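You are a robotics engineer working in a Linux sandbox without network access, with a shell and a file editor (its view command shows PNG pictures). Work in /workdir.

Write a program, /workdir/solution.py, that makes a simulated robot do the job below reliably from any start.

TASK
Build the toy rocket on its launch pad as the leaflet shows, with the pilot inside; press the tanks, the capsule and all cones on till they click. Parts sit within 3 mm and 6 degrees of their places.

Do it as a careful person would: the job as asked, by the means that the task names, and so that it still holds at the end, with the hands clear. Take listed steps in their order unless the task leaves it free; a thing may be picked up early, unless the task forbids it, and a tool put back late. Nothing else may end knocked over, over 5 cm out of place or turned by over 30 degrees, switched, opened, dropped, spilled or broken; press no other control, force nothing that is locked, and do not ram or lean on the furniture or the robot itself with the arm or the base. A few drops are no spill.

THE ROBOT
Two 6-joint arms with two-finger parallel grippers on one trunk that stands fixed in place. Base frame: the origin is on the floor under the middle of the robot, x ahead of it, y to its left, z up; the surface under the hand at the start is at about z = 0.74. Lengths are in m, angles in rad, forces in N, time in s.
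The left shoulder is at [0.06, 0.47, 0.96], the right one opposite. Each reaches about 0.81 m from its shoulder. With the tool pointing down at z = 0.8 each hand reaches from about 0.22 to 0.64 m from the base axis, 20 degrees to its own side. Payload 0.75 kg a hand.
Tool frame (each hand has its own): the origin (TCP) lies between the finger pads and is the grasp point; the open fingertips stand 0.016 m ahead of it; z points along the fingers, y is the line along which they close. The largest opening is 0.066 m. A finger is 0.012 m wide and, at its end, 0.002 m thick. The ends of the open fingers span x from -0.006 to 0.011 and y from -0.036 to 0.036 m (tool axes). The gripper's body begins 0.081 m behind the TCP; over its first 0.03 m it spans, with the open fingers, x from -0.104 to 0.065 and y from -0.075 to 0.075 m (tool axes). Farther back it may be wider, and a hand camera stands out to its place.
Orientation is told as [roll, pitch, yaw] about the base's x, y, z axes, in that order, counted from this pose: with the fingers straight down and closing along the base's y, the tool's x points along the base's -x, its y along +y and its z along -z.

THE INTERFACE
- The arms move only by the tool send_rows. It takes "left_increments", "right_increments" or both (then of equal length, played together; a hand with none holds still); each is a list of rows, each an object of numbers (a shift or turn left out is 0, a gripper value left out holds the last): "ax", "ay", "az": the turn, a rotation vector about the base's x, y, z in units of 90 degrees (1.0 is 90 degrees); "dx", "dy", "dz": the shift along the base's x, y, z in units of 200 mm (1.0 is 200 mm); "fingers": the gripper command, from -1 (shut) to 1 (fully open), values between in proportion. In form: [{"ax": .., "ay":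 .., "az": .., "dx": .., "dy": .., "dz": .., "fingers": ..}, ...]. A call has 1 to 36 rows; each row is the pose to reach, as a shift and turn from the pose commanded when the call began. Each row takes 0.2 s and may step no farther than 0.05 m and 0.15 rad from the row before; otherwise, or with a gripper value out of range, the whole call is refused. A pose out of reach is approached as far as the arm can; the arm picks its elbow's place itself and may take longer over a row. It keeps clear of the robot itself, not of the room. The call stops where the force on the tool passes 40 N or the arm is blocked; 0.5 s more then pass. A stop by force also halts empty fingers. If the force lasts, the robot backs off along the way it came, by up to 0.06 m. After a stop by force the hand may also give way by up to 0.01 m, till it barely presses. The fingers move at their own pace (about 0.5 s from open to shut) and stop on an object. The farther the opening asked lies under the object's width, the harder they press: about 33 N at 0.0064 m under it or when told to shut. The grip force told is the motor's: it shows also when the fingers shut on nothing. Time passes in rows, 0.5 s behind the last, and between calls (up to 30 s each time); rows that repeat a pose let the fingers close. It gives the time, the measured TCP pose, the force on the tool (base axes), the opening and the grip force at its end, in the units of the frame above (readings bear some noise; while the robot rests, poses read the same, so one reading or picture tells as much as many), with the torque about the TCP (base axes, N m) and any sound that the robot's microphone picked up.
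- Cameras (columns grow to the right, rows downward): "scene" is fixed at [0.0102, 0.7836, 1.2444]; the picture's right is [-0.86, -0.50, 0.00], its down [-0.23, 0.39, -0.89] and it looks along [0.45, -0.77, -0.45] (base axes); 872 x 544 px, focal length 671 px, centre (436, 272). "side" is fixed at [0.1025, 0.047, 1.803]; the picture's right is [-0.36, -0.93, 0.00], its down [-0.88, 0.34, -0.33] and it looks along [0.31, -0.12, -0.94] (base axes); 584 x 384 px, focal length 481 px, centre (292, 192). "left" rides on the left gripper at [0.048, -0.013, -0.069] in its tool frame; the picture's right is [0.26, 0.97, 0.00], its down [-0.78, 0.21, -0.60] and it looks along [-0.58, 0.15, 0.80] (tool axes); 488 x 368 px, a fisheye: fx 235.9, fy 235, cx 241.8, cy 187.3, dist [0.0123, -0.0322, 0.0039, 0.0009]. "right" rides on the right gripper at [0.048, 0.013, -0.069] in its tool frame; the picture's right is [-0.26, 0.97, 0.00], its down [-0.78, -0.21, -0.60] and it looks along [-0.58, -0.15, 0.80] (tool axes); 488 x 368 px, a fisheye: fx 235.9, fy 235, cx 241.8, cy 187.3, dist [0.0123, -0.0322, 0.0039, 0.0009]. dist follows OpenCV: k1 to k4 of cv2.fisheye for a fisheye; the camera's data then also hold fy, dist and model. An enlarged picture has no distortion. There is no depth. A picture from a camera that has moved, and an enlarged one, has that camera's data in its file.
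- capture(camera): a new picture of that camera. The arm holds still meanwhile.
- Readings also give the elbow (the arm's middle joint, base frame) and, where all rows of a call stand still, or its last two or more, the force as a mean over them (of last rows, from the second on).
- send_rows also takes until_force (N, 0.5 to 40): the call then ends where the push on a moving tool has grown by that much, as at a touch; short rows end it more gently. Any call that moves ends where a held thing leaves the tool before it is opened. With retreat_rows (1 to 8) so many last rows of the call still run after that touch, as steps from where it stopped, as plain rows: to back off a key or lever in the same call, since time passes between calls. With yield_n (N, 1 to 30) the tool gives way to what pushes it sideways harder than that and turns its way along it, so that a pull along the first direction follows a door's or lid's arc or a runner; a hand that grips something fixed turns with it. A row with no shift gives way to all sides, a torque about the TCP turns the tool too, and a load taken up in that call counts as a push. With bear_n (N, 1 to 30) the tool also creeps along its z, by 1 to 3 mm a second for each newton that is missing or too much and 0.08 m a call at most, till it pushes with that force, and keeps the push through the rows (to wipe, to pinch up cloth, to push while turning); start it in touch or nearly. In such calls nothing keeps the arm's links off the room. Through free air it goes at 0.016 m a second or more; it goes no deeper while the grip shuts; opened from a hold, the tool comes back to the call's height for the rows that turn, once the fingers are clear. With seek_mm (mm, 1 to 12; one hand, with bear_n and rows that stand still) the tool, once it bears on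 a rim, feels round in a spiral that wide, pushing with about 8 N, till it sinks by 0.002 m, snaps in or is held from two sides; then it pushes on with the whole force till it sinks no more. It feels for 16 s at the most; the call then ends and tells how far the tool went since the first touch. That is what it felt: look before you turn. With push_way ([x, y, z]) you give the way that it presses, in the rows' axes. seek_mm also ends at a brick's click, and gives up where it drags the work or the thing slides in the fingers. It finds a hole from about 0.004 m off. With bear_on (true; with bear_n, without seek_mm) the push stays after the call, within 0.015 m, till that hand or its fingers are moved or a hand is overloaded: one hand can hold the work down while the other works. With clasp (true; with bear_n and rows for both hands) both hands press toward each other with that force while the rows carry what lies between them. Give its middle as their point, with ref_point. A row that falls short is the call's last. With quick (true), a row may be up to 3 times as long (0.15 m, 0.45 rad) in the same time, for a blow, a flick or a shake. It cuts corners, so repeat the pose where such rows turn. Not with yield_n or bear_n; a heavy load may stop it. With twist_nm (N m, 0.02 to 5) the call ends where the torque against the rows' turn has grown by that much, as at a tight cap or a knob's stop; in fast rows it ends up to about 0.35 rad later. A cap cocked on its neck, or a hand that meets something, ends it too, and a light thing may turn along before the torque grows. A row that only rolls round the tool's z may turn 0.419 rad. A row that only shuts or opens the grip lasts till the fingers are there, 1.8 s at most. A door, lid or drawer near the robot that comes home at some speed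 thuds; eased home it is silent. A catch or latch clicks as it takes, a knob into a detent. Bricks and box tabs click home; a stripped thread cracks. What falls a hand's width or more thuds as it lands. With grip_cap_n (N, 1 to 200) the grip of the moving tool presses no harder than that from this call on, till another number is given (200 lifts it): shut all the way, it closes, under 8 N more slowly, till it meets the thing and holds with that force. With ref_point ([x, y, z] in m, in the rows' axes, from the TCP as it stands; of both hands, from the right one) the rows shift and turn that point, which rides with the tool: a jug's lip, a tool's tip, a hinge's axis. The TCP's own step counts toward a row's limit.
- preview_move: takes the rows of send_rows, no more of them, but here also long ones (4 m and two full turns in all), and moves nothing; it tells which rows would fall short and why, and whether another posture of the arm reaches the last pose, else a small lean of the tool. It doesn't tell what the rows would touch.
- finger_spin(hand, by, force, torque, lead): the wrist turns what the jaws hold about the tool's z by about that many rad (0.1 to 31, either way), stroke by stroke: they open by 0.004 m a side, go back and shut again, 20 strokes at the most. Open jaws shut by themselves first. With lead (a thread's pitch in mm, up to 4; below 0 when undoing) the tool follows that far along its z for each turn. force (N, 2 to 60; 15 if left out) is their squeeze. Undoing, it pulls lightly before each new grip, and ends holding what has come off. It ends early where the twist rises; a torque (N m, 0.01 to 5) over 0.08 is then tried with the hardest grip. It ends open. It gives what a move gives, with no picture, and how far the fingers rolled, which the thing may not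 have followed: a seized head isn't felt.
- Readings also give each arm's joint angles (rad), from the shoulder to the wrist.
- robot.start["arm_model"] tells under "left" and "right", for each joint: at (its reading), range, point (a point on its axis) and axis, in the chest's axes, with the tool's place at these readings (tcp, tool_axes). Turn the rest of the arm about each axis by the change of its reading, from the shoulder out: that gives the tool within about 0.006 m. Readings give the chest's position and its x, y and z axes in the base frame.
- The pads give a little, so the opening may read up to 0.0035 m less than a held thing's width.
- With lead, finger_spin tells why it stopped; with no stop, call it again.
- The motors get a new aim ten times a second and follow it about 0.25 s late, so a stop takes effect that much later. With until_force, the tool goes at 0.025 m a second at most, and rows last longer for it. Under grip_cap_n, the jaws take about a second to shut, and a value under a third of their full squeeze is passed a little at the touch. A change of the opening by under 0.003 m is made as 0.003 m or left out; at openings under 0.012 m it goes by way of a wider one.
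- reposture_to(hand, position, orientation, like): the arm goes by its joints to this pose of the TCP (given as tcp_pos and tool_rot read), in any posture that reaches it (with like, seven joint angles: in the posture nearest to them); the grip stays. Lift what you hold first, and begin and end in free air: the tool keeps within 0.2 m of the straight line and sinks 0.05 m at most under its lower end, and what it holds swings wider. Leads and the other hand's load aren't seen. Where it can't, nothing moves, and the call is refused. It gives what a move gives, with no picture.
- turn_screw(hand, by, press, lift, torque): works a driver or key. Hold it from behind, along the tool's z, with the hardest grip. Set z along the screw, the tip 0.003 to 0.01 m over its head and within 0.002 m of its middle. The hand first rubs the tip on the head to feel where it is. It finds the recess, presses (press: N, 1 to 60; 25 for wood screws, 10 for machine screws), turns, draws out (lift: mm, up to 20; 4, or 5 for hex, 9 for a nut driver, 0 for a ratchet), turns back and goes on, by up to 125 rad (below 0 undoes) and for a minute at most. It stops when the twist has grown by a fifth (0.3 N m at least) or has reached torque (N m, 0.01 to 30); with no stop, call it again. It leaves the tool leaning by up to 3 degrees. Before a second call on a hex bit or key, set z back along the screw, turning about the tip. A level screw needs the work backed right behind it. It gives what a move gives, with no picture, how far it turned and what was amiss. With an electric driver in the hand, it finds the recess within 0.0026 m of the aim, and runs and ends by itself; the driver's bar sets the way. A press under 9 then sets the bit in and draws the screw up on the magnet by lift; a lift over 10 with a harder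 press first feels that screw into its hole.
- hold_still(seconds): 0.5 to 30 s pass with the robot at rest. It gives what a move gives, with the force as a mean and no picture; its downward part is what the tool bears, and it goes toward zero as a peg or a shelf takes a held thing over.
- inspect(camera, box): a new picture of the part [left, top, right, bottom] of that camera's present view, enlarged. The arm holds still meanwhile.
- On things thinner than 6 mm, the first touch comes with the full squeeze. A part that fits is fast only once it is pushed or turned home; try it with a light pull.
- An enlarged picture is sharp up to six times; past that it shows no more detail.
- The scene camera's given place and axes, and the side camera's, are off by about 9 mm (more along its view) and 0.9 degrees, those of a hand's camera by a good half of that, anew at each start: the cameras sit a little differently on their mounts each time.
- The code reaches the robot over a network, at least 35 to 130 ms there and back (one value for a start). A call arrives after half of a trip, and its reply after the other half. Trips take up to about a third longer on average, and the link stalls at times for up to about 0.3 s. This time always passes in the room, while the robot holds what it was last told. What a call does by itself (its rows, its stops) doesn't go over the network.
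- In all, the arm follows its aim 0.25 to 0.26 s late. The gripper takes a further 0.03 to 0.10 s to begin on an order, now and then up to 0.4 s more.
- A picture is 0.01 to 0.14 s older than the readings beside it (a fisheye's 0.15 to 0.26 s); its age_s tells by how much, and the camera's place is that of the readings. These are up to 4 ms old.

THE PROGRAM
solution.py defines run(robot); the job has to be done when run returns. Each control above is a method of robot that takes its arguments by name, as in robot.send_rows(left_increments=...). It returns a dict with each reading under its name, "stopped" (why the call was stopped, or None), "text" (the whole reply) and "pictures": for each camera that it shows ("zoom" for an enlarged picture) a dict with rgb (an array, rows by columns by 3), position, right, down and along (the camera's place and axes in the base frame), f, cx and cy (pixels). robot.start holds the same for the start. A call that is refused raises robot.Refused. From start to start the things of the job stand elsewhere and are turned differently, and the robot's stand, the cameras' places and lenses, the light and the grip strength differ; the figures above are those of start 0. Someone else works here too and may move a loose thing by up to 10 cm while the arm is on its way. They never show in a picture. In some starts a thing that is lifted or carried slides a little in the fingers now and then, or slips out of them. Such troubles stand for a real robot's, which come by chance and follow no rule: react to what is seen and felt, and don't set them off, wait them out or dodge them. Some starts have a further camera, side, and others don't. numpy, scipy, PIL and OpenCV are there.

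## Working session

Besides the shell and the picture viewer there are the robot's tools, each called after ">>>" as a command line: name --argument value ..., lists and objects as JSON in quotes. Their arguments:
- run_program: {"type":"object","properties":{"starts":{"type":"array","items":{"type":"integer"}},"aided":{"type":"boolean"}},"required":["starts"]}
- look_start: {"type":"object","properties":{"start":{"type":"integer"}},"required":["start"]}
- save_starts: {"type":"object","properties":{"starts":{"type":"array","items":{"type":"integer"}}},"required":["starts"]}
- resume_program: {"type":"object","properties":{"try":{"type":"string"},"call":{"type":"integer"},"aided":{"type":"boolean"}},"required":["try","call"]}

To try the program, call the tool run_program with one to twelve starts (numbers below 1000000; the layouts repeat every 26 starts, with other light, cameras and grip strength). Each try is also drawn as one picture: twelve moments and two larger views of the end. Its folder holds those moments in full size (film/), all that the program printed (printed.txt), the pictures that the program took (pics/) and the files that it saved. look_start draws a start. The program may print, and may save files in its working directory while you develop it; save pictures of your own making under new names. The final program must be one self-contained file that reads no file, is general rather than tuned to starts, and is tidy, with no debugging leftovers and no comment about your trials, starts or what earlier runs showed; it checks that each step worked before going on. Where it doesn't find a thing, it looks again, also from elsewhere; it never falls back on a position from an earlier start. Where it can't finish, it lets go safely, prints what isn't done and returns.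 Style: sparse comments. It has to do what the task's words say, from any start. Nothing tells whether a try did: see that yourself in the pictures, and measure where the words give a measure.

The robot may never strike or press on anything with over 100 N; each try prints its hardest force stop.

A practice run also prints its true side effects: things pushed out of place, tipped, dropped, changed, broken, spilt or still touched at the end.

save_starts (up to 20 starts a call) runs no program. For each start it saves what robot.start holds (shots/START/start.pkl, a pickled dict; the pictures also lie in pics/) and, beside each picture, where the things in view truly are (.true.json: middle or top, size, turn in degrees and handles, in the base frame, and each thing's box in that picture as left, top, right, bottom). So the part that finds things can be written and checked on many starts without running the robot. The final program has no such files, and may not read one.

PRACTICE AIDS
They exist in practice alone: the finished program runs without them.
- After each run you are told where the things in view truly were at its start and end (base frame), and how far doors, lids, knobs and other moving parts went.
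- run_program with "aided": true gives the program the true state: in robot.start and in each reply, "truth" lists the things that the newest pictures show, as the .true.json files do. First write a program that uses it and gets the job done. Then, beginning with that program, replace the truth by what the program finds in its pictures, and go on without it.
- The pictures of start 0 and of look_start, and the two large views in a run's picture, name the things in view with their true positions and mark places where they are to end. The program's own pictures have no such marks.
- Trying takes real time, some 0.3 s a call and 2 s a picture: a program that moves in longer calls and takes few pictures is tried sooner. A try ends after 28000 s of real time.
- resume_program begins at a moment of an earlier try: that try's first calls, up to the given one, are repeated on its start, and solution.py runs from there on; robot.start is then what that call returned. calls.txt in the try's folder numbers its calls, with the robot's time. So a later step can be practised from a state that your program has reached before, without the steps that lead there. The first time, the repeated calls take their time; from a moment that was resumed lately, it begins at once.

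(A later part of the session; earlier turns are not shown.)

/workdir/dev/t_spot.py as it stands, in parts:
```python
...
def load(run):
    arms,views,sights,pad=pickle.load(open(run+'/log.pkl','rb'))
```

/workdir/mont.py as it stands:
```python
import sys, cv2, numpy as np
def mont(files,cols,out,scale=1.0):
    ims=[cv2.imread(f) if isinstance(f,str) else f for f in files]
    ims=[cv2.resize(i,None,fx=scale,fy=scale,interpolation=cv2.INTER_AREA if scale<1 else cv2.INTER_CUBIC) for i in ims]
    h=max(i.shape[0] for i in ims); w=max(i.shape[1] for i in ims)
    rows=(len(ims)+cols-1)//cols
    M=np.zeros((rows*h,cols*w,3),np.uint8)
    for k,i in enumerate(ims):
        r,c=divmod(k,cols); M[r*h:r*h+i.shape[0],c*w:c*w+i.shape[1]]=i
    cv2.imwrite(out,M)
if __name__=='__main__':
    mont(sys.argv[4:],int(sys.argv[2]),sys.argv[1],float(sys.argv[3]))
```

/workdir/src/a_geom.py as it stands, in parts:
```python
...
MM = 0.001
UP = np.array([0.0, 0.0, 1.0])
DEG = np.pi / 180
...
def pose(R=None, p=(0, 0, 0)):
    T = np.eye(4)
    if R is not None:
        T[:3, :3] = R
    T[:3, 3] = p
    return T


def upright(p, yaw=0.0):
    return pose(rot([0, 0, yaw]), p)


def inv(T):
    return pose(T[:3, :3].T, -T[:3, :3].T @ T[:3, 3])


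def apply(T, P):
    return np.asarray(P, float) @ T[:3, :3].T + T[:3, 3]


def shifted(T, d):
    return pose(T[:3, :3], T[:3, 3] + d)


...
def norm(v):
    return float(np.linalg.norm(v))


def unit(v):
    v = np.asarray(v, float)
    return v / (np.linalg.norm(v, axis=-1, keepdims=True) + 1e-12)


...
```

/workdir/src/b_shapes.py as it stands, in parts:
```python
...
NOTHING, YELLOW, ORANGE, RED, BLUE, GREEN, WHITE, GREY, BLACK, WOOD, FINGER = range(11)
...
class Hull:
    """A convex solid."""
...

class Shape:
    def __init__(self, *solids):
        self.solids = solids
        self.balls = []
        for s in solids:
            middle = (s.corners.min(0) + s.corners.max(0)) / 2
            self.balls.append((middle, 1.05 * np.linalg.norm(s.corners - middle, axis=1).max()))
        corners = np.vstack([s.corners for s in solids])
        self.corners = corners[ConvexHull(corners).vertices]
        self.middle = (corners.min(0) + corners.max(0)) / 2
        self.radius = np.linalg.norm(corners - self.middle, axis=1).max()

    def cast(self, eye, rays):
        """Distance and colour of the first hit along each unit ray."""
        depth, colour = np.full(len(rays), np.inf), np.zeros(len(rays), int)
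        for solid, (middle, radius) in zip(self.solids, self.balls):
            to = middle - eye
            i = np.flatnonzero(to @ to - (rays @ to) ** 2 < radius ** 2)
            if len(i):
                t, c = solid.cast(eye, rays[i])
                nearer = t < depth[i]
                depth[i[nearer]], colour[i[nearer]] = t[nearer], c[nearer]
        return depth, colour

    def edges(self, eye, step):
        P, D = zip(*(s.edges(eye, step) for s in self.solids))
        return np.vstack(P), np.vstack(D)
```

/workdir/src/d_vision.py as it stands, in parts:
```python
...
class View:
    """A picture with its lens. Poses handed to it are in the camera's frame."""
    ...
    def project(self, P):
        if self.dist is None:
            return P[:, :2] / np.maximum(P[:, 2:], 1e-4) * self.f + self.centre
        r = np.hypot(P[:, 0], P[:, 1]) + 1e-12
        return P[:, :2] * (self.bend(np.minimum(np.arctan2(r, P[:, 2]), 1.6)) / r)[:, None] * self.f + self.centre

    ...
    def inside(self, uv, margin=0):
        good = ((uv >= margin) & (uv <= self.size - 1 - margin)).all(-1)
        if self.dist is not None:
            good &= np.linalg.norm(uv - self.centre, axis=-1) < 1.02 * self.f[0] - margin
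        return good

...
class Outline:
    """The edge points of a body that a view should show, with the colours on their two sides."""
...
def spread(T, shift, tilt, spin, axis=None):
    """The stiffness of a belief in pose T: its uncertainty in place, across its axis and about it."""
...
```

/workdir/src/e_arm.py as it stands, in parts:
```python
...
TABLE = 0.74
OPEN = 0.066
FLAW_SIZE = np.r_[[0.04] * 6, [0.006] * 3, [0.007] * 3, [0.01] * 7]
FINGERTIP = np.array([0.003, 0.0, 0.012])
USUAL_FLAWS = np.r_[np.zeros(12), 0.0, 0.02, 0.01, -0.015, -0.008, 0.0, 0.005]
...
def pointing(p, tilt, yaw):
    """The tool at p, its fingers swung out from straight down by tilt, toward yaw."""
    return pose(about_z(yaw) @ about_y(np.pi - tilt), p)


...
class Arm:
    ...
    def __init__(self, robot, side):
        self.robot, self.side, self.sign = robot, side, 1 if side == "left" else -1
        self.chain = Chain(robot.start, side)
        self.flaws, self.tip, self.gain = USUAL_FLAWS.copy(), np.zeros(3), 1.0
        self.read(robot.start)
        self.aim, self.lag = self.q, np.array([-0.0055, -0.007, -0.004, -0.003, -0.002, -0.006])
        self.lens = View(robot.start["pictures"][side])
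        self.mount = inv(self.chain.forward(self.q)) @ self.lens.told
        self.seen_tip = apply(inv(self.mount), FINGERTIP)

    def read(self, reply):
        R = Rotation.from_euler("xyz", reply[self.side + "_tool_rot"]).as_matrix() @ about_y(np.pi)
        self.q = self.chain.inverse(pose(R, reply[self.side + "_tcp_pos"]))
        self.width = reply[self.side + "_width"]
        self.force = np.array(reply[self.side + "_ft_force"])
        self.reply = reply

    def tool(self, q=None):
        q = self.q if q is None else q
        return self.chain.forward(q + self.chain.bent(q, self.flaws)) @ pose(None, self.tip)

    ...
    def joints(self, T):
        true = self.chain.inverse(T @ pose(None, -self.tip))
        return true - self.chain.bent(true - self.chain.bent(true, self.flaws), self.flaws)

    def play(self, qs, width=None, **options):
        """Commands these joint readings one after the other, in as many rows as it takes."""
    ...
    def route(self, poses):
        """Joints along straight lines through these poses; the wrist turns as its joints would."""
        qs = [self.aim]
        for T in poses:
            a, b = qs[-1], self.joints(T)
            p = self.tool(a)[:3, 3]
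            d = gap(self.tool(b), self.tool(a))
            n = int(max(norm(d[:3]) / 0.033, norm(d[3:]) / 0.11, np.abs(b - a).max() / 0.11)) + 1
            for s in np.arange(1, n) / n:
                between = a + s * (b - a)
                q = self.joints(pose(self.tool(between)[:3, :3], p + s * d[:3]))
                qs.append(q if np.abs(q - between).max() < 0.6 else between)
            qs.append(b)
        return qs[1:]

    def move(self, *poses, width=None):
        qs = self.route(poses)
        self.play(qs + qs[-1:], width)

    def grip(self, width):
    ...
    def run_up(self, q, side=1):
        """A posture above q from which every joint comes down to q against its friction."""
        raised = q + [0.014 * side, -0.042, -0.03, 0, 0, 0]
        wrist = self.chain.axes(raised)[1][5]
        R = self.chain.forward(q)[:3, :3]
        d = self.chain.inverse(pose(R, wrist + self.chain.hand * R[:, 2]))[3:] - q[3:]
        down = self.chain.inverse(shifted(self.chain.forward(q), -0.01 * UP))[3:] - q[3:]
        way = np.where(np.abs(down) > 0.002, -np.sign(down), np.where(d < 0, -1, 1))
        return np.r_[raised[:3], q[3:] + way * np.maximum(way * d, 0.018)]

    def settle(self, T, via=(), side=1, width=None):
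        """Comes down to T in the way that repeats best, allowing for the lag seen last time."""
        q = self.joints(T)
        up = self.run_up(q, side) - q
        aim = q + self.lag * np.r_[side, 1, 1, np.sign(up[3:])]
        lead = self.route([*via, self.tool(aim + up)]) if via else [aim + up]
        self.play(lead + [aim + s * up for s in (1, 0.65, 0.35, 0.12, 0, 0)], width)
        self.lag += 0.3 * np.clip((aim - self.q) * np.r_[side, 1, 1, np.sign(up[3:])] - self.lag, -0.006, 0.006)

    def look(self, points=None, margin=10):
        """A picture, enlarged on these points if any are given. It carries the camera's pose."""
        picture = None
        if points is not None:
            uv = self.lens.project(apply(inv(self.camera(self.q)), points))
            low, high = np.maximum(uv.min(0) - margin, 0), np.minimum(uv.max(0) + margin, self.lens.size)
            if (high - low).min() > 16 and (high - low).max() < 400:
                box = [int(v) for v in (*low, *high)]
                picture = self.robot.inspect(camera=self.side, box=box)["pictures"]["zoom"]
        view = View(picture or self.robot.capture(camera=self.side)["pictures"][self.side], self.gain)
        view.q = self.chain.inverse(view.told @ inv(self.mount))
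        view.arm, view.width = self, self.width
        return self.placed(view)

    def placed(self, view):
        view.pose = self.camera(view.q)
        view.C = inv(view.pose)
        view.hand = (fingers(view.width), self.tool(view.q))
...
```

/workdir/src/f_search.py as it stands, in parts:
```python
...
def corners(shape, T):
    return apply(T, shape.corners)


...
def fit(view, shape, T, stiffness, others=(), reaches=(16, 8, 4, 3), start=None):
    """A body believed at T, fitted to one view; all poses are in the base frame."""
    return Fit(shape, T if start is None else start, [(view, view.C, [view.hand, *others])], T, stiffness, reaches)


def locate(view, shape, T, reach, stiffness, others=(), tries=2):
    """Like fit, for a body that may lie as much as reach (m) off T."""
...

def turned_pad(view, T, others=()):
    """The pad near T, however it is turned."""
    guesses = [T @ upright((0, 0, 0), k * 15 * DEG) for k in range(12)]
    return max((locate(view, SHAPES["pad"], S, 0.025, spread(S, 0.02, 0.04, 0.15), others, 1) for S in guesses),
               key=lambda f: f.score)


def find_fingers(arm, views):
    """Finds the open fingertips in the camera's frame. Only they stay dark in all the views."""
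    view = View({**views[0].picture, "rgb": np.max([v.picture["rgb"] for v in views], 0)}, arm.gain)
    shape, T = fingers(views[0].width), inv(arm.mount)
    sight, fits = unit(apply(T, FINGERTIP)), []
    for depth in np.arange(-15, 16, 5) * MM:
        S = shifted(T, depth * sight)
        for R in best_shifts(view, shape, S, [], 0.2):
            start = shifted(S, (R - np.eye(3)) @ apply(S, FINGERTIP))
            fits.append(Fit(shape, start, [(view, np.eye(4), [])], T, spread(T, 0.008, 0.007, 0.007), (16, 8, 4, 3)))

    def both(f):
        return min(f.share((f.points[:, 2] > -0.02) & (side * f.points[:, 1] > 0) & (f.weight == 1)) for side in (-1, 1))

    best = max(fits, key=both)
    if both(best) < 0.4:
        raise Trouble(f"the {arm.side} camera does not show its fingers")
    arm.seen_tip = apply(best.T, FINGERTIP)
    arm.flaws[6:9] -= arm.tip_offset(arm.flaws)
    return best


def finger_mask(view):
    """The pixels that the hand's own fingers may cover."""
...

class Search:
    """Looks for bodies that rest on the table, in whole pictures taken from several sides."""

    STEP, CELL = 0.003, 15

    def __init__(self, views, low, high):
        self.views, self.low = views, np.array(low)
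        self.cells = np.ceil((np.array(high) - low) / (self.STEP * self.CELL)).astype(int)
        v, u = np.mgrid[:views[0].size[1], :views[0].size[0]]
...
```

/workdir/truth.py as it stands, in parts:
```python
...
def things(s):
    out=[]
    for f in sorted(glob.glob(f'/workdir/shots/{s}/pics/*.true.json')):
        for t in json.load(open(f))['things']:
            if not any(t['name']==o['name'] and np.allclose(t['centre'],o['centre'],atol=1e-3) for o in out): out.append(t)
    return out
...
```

View /workdir/v/a.png

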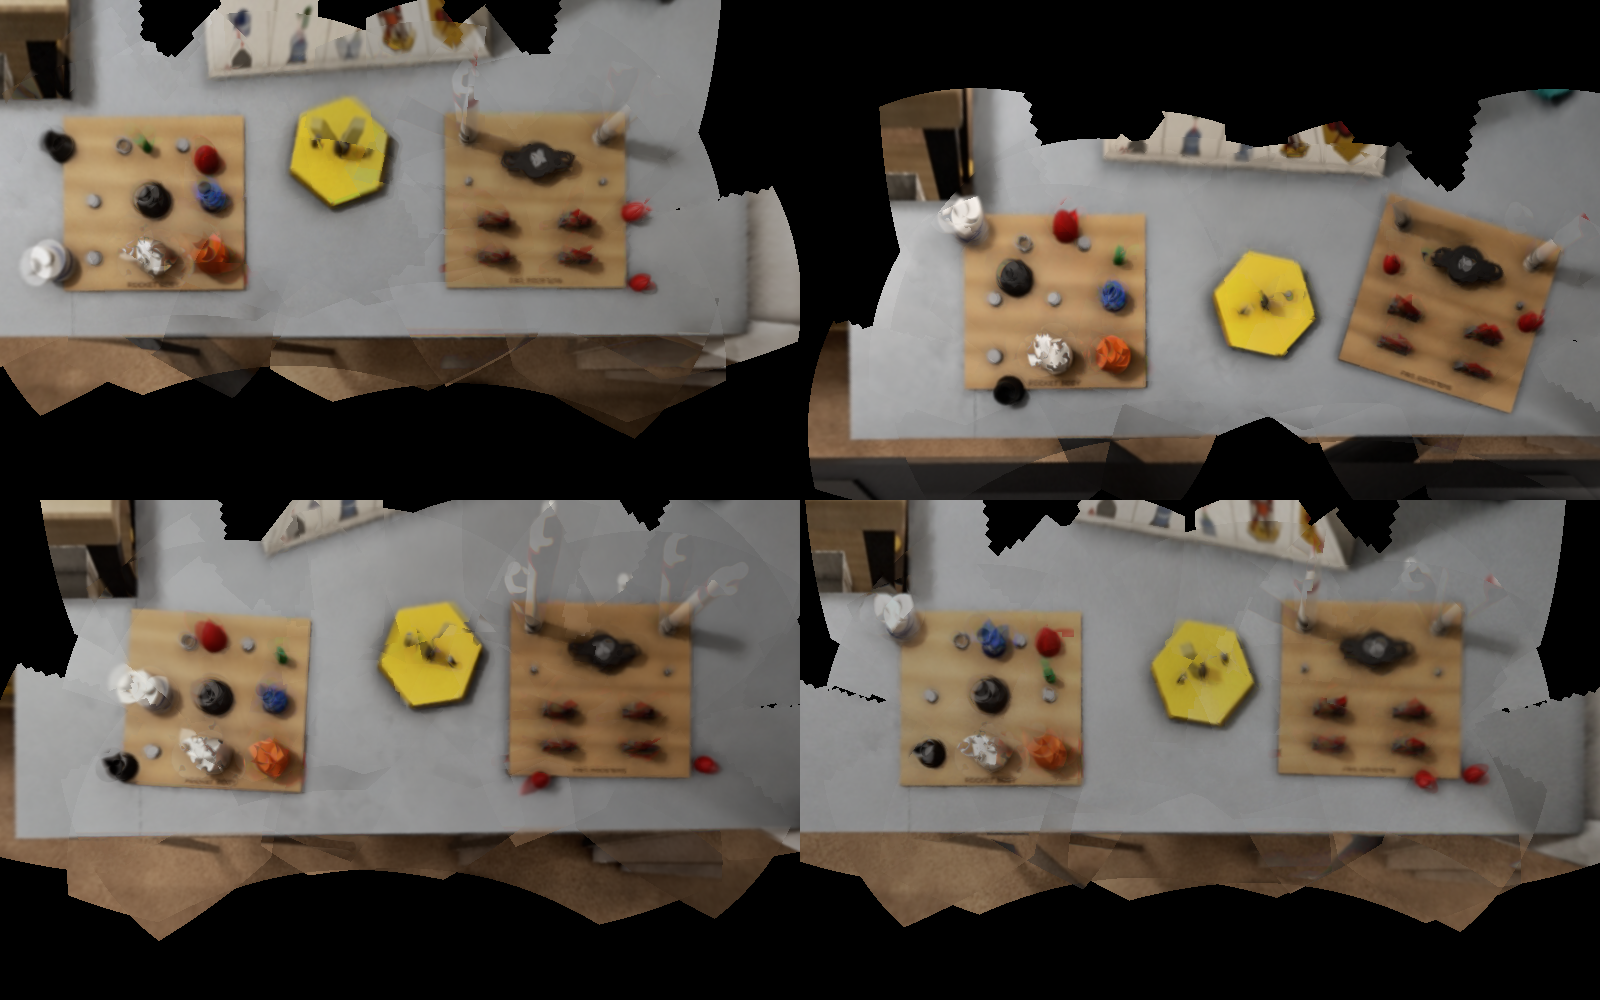

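```bash
cd /workdir; python - <<'EOF'
p='src/b_shapes.py'; s=open(p).read()
s=s.replace('''class Shape:
''','''class Placed:
    """A whole shape at a pose, as one solid of a larger shape."""

    def __init__(self, shape, T):
        self.shape, self.T, self.back = shape, T, inv(T)
        self.corners = apply(T, shape.corners)

    def cast(self, eye, rays):
        return self.shape.cast(apply(self.back, eye), rays @ self.T[:3, :3])

    def edges(self, eye, step):
        P, D = self.shape.edges(apply(self.back, eye), step)
        return apply(self.T, P), D @ self.T[:3, :3].T


class Shape:
''')
open(p,'w').write(s)

p='src/f_search.py'; s=open(p).read()
old=s[s.index("def turned_pad"):s.index("def find_fingers")]
s=s.replace(old,'''def turned_pad(view, T):
    """The bare pad near T, however it is turned: one fit for each way that its pegs may lie."""
    pad = SHAPES["pad"]
    guesses = [T @ spun(k * 15 * DEG) for k in range(4)]
    T = max((locate(view, pad, S, 0.025, spread(S, 0.02, 0.04, 0.15), (), 1) for S in guesses), key=lambda f: f.score).T
    return [fit(view, pad, T @ spun(k * 60 * DEG), spread(T, 0.01, 0.04, 0.05)) for k in range(3)]


''')
old=s[s.index("class Search:"):]
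s=s.replace(old,'''class Survey:
    """Whole pictures taken from several sides, read on a grid that lies over the table."""

    LOW, STEP, CELL, SIZE = np.array([0.0, -0.765]), 0.003, 15, (315, 510)

    def __init__(self, views):
        self.views = views
        v, u = np.mgrid[:views[0].size[1], :views[0].size[0]]
        self.clear = [view.inside(np.dstack([u, v]), 3) & ~finger_mask(view) for view in views]

    @classmethod
    def point(cls, i, j, z):
        return np.stack(np.broadcast_arrays(cls.LOW[0] + cls.STEP * i, cls.LOW[1] + cls.STEP * j, z), -1)

    @classmethod
    def grid(cls, z):
        return cls.point(*np.indices(cls.SIZE), z)

    @classmethod
    def index(cls, P):
        ij = np.round((np.asarray(P)[..., :2] - cls.LOW) / cls.STEP).astype(int)
        return tuple(np.moveaxis(np.clip(ij, 0, np.array(cls.SIZE) - 1), -1, 0))

    def pixels(self, k, uv):
        u, v = np.moveaxis(np.clip(np.round(uv), 0, self.views[k].size - 1).astype(int), -1, 0)
        return v, u

    def tinted(self, colour, z, slack=1):
        """For each grid point at height z, the share of the views seeing it that show this colour there."""
        P, shown, seen = self.grid(z).reshape(-1, 3), 0.0, 0.0
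        for k, view in enumerate(self.views):
            X = apply(view.C, P)
            at = self.pixels(k, view.project(X))
            clear = self.clear[k][at] & (np.linalg.norm(X, axis=1) < 0.55)
            tint = cv2.dilate(view.colours[..., colour] * self.clear[k], np.ones((slack, slack)))
            shown, seen = shown + tint[at] * clear, seen + clear
        return (shown / np.maximum(seen, 1.5)).reshape(self.SIZE)

    def match(self, k, shape, T, shifts):
        """How well the outline at T, moved by each shift, meets edges of its colours in view k; how much is seen."""
        view = self.views[k]
        line = Outline(view, shape, view.C @ T, (), 4.0)
        i = np.flatnonzero(line.strong)
        if len(i) < 10:
            return 0.0, 0.0
        i = i[np.linspace(0, len(i) - 1, min(len(i), 48)).astype(int)]
        uv = view.project(apply(view.C, (apply(T, line.points[i]) + shifts[:, None]).reshape(-1, 3)))
        a, b = (self.pixels(k, uv.reshape(len(shifts), -1, 2) + s * line.normal[i]) for s in (-2.0, 2.0))
        contrast = np.linalg.norm(view.rgb[a] - view.rgb[b], axis=2) / ((view.rgb[a] + view.rgb[b]).mean(2) / 2 + 40)
        fits = view.colours[(*a, line.sides[0, i])] * view.colours[(*b, line.sides[1, i])]
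        clear = self.clear[k][a] & self.clear[k][b]
        return (contrast / (contrast + 0.2) * fits * clear).mean(1), clear.mean(1)

    def find(self, shape, colour, stances, region, count):
        """The best (score, pose) pairs within a region of the grid. Stances are poses about the origin."""
        n, found = self.CELL, []

        def cells(grid):
            return grid.reshape(-1, n, self.SIZE[1] // n, n).max((1, 3))

        height = apply(stances[0], shape.middle)[2]
        likely = cells(cv2.dilate(self.tinted(colour, TABLE + height, 7), np.ones((7, 7))) * region) > 0.5
        shifts = self.point(*np.mgrid[:n, :n], 0.0).reshape(-1, 3) - self.point(n // 2, n // 2, 0.0)
        for stance in stances:
            score, seen = np.zeros((2, len(self.views), *self.SIZE), np.float32)
            for i, j in np.argwhere(likely) * n:
                T = shifted(stance, self.point(i + n // 2, j + n // 2, TABLE + 0.004))
                for k in range(len(self.views)):
                    for grid, value in zip((score, seen), self.match(k, shape, T, shifts)):
                        grid[k, i:i + n, j:j + n] = np.resize(value, (n, n))
            score, seen = (sum(cv2.dilate(g, np.ones((3, 3))) + g for g in grids) for grids in (score, seen))
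            total = score / (seen + 1) * region
            likely &= cells(total) >= np.sort(cells(total), None)[-6 * count]
            for _ in range(count):
                i, j = np.unravel_index(total.argmax(), total.shape)
                found.append((float(total[i, j]), shifted(stance, self.point(i, j, TABLE + 0.005))))
                total[max(i - 6, 0):i + 7, max(j - 6, 0):j + 7] = 0
        return sorted(found, key=lambda f: -f[0])
''')
open(p,'w').write(s)

p='src/a_geom.py'; s=open(p).read()
s=s.replace('''def inv(T):''','''def spun(yaw):
    return upright((0, 0, 0), yaw)


def raised(T, height):
    """T moved along its own z."""
    return T @ pose(None, height * UP)


def inv(T):''')
open(p,'w').write(s)

p='src/e_arm.py'; s=open(p).read()
s=s.replace("        raised = q + [0.014 * side, -0.042, -0.03, 0, 0, 0]\n        wrist = self.chain.axes(raised)[1][5]","        high = q + [0.014 * side, -0.042, -0.03, 0, 0, 0]\n        wrist = self.chain.axes(high)[1][5]").replace("np.r_[raised[:3]","np.r_[high[:3]")
s=s.replace('''            qs.append(b)
        return qs[1:]

    def move(self, *poses, width=None):
        qs = self.route(poses)
        self.play(qs + qs[-1:], width)
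''','''            qs += [b, b]
        return qs[1:]

    def move(self, *poses, width=None):
        self.play(self.route(poses), width)
''')
old=s[s.index("    def settle("):s.index("    def look(")]
s=s.replace(old,'''    def settle(self, T, via=(), side=1, width=None):
        """Comes down to T in the way that repeats best, allowing for the lag seen before."""
        q = self.joints(T)
        up = self.run_up(q, side) - q
        way = np.r_[side, 1, 1, np.sign(up[3:])]
        again = np.abs(q - self.settled).max() < 0.08
        lag = self.last_lag if again else self.lag
        aim = q + lag * way
        lead = self.route([*via, self.tool(aim + up)])
        self.play(lead + [aim + s * up for s in (0.65, 0.35, 0.12, 0, 0)], width)
        seen = (aim - self.q) * way
        self.lag = self.lag + 0.2 * np.clip(seen - self.lag, -0.006, 0.006)
        self.settled, self.last_lag = q, lag + 0.8 * np.clip(seen - lag, -0.008, 0.008)

    def creep(self, shift, rows=3):
        """Goes on from the commanded pose by a short straight way."""
        T = self.tool(self.aim)
        self.play([self.joints(shifted(T, shift * min(k / rows, 1))) for k in range(1, rows + 2)])

    def push(self, q, point, force):
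        """From the command q, which brings a held part into touch, bears on it at a point with this force."""
        axes, pivots = self.chain.axes(q)
        aim = q + np.cross(axes, point - pivots) @ force / STIFFNESS
        self.play([(self.aim + aim) / 2, aim, aim])

''')
s=s.replace('''        self.lens = View(robot''','''        self.settled, self.last_lag = np.zeros(6), self.lag
        self.lens = View(robot''')
s=s.replace('''FINGERTIP = np''','''STIFFNESS = np.array([250, 255, 250, 35, 100, 8])
FINGERTIP = np''')
open(p,'w').write(s)
EOF
cat > src/g_plan.py <<'EOF'


# ---------------------------------------------------------------- planning

ALL_ROUND = np.arange(24) * 15 * DEG
HOLDER = Shape(Hull([(x, y, z) for x in (-6, 48) for y in (-9, 9) for z in (0, 20)], GREY))


class Kind:
    """How a kind of part is found, held and put on. Lengths are given in mm."""

    def __init__(self, name, side, colour, grip, width, entry, click=False, turns=0, ways=ALL_ROUND, stances=1):
        self.name, self.side, self.colour, self.shape = name, side, colour, SHAPES[name]
        self.grip, self.width, self.entry, self.click = np.array(grip) * MM, width * MM, entry * MM, click
        self.opening = min(OPEN, self.width + 0.022)
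        self.top = self.shape.corners[:, 2].max()
        self.round, self.ways = not turns, ways
        self.yaws = np.arange(turns) * 2 * np.pi / turns if turns else ALL_ROUND
        self.stances = [spun(k * 2 * np.pi / max(turns, 1) / stances) for k in range(stances)]

    def grasp(self, tilt, way):
        """The tool's pose in the part's frame."""
        return pointing(self.grip, tilt, way) @ pose(None, -FINGERTIP)


def fan(middles, half):
    return np.array([m + d for m in middles for d in range(-half, half + 1, 15)]) * DEG


KINDS = {kind.name: kind for kind in (
    Kind("pad", None, YELLOW, (0, 0, 46), 16, 0, turns=2, ways=fan((0, 90, 180, 270), 0)),
    Kind("bell", "left", BLACK, (0, 0, 16), 34, 41),
    Kind("tail", "left", WHITE, (0, 0, 24), 52, 21, turns=4, ways=fan((0, 90, 180, 270), 15), stances=3),
    Kind("fin", "right", RED, (18, 0, 42), 4, 43.5, turns=1, ways=fan((180,), 0), stances=12),
    Kind("fuel", "left", ORANGE, (0, 0, 22), 52, 10, True),
    Kind("booster", "right", WHITE, (0, 0, 111), 12, 14),
    Kind("yoke", "right", BLACK, (0, 0, 4), 52, 16, turns=2, ways=fan((0, 180), 30), stances=12),
    Kind("cone", "right", RED, (0, 0, 8), 26, 9, True),
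    Kind("oxygen", "left", WHITE, (0, 0, 17), 52, 10, True),
    Kind("adapter", "left", BLACK, (0, 0, 8), 52, 10, True),
    Kind("capsule", "left", BLUE, (0, 0, 13), 38, 10, True),
    Kind("pilot", "left", GREEN, (0, 0, 25), 13, 22),
    Kind("nose", "left", RED, (0, 0, 8), 38, 19, True))}
KINDS["yoke"].stances = [raised(T, 0.015) for T in KINDS["yoke"].stances]


def seat(z, x=0.0, yaw=0.0):
    return spun(yaw * DEG) @ pose(None, (x * MM, 0, z * MM))


# The leaflet's steps, each with its seats in the pad's frame.
STEPS = [("bell", [seat(16)]), ("tail", [seat(36)]), ("fin", [seat(16, 17, a) for a in (45, 135, 225, 315)]),
         ("fuel", [seat(80)]), ("booster", [seat(16, 41), seat(16, -41)]), ("yoke", [seat(120)]),
         ("cone", [seat(126, 41), seat(126, -41)]), ("oxygen", [seat(126)]), ("adapter", [seat(158)]),
         ("capsule", [seat(178)]), ("pilot", [seat(191)]), ("nose", [seat(204)])]


def disc(radius):
    n = int(round(radius / Survey.STEP))
    return (np.hypot(*np.mgrid[-n:n + 1, -n:n + 1]) <= n + 0.3).astype(np.uint8)


def hand_points(width):
    """Points on the outside of the fingers, the camera and the gripper's body, in the tool's frame."""
    tips = [(x, side * (width / MM / 2 + y), z) for z in (16, 8, -2, -14, -28, -42, -56) for side in (-1, 1)
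            for x in np.linspace(-2 - 0.34 * (16 - z), 9 + 0.2 * (16 - z), 3) for y in (1, min(2 + 0.43 * (16 - z), 25))]
    body = [(x, y, -81) for x in np.linspace(-104, 65, 13) for y in np.linspace(-75, 75, 11)]
    back = [(65, y, z) for y in np.linspace(-75, 75, 11) for z in (-111, -150)]
    camera = [(x, y, -64) for x in (35, 48, 61) for y in (-26, -13, 0, 13, 26)]
    return np.array(tips + body + back + camera) * MM


class Terrain:
    """A height map of the table with these (shape, pose) bodies on it."""

    MARGINS = ((0, 0, 12), (3, 0, 5), (6, 1, 2), (12, 3, 0.7), (21, 6, 0.3))

    def __init__(self, floor, bodies):
        self.height = floor.astype(np.float32)
        for shape, T in bodies:
            i, j = Survey.index(corners(shape, T))
            box = np.s_[i.min():i.max() + 1, j.min():j.max() + 1]
            eye = T[:3, 3] + 5 * UP
            P = Survey.point(*np.mgrid[box], T[2, 3])
            rays = unit(P.reshape(-1, 3) - eye)
            z = eye[2] + rays[:, 2] * cast([(shape, shifted(T, -eye))], rays)[0]
            self.height[box] = np.maximum(self.height[box], z.reshape(P.shape[:2]))
        self.grown = [(cv2.dilate(self.height, disc(r * MM)) + up * MM, weight) for r, up, weight in self.MARGINS]

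    def crowding(self, P):
        """The cost of having these points so near to things."""
        at = Survey.index(P)
        return sum(weight * norm(np.clip((height[at] - P[:, 2]) / 0.005, 0, 1)) for height, weight in self.grown)

    def highest(self, a, b, radius):
        """The highest point within radius of the line from a to b."""
        band = np.zeros(Survey.SIZE, np.uint8)
        ends = [tuple(int(k) for k in Survey.index(p)[::-1]) for p in (a, b)]
        cv2.line(band, *ends, 1, int(2 * radius / Survey.STEP))
        return float(self.height[band > 0].max())


def strain(arm, T):
    """The cost of a tool pose near full stretch, a straight wrist or a joint's end."""
    chain, q = arm.chain, arm.joints(T)
    spare = np.minimum(q - chain.limits[:, 0], chain.limits[:, 1] - q).min()
    excess = [(norm(T[:3, 3] - chain.hand * T[:3, 2] - chain.shoulder) - 0.54) / 0.015,
              (35 * DEG - q[4]) / (7 * DEG), (0.15 - spare) / 0.04]
    return norm(np.maximum(excess, 0)) ** 2 + 0.25 * (q[3] ** 2 + q[5] ** 2)


def effort(arm, T, rise, terrain, points):
    """The cost of working at the tool pose T and from rise above it."""
    return max(strain(arm, T), strain(arm, shifted(T, rise * UP))) + terrain.crowding(apply(T, points))


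def best_seat(arm, kind, place, hold, terrain):
    """The cost and the best turn of a part about its seat, when it lies at hold in the tool's frame."""
    points = hand_points(min(kind.opening, kind.width + 0.012))
    return min((effort(arm, place @ spun(yaw) @ inv(hold), kind.entry + 0.02, terrain, points), yaw) for yaw in kind.yaws)


def best_grasp(arm, kind, T, place, terrain):
    """The cost and the best grasp for taking the part at T to its place."""
    points, options = hand_points(kind.opening), []
    for tilt in np.arange(0, 51, 7) * DEG:
        putting = None
        for way in kind.ways:
            G = kind.grasp(tilt, way)
            if putting is None or not kind.round:
                putting = best_seat(arm, kind, place, inv(G), terrain)[0]
            cost = effort(arm, T @ G, 0.05, terrain, points) + 1.5 * putting + ((tilt - 20 * DEG) / (15 * DEG)) ** 2
            options.append((cost, G))
    return min(options, key=lambda o: o[0])
EOF
python -c "
import pickle; d=pickle.load(open('shots/3/start.pkl','rb')); print([k for k in d]); print(d['text'][:600])"
```

```text
['stopped', 'text', 'clock', 'left_tcp_pos', 'left_tool_rot', 'left_ft_force', 'left_wrist_torque', 'left_width', 'left_grasp_force', 'left_joint angles', 'left_elbow', 'right_tcp_pos', 'right_tool_rot', 'right_ft_force', 'right_wrist_torque', 'right_width', 'right_grasp_force', 'right_joint angles', 'right_elbow', 'chest position', 'chest axes', 'pictures', 'arm_model']
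clock: 0.0
left_tcp_pos: [0.3516, -0.0033, 0.9508]
left_tool_rot: [0.021, 0.014, -0.007]
left_ft_force: [-0.2, 0.4, -0.6]
left_wrist_torque: [0.01, -0.01, -0.01]
left_width: 0.0659
left_grasp_force: 0.0
left_joint angles: [1.018, 0.836, 0.0, 0.621, 0.002, 1.709, 1.011]
left_elbow: [0.1981, 0.2462, 1.117]
right_tcp_pos: [0.3353, -0.4684, 1.0221]
right_tool_rot: [-0.003, 0.017, -0.007]
right_ft_force: [-0.7, -0.5, -0.5]
right_wrist_torque: [0.02, 0.04, -0.03]
right_width: 0.0659
right_grasp_force: 0.0
right_joint angles: [0.007, -0.255, 0.0, 1.97, -0.002, 1.443, 0.012]
right_elbow: [0.042, -0.47
```

```bash
cd /workdir; ls runs/008_start3/pics | tr '\n' ' '; python mont.py v/a.png 4 0.8 $(ls runs/008_start3/pics/*zoom.png | tail -12)
```

```text
000_left.json 000_left.png 000_right.json 000_right.png 000_scene.json 000_scene.png 000_side.json 000_side.png 006_zoom.json 006_zoom.png 007_right.json 007_right.png 009_zoom.json 009_zoom.png 010_right.json 010_right.png 013_zoom.json 013_zoom.png 014_right.json 014_right.png 016_zoom.json 016_zoom.png 017_right.json 017_right.png 019_zoom.json 019_zoom.png 020_right.json 020_right.png 027_zoom.json 027_zoom.png 028_left.json 028_left.png 031_zoom.json 031_zoom.png 032_left.json 032_left.png 034_zoom.json 034_zoom.png 035_left.json 035_left.png 037_zoom.json 037_zoom.png 038_left.json 038_left.png 040_zoom.json 040_zoom.png 041_left.json 041_left.png 048_zoom.json 048_zoom.png 049_zoom.json 049_zoom.png 051_zoom.json 051_zoom.png 052_zoom.json 052_zoom.png 055_zoom.json 055_zoom.png 056_zoom.json 056_zoom.png 063_zoom.json 063_zoom.png 068_zoom.json 068_zoom.png 073_zoom.json 073_zoom.png 078_zoom.json 078_zoom.png 083_zoom.json 083_zoom.png 088_zoom.json 088_zoom.png 092_zoom.json 092_zoom.png 097_zoom.json 097_zoom.png 102_zoom.json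 102_zoom.png 107_zoom.json 107_zoom.png 112_zoom.json 112_zoom.png 117_zoom.json 117_zoom.png 121_zoom.json 121_zoom.png 126_zoom.json 126_zoom.png 131_zoom.json 131_zoom.png 135_zoom.json 135_zoom.png 140_zoom.json 140_zoom.png 145_zoom.json 145_zoom.png 149_zoom.json 149_zoom.png 154_zoom.json 154_zoom.png 158_zoom.json 158_zoom.png 163_zoom.json 163_zoom.png 167_zoom.json 167_zoom.png 172_zoom.json 172_zoom.png 177_zoom.json 177_zoom.png 182_zoom.json 182_zoom.png 186_zoom.json 186_zoom.png 191_zoom.json 191_zoom.png 195_zoom.json 195_zoom.png 200_zoom.json 200_zoom.png 204_zoom.json 204_zoom.png 208_zoom.json 208_zoom.png 213_zoom.json 213_zoom.png 217_zoom.json 217_zoom.png 222_zoom.json 222_zoom.png 226_zoom.json 226_zoom.png 230_zoom.json 230_zoom.png 235_zoom.json 235_zoom.png 239_zoom.json 239_zoom.png 244_zoom.json 244_zoom.png 248_zoom.json 248_zoom.png 252_zoom.json 252_zoom.png 
```

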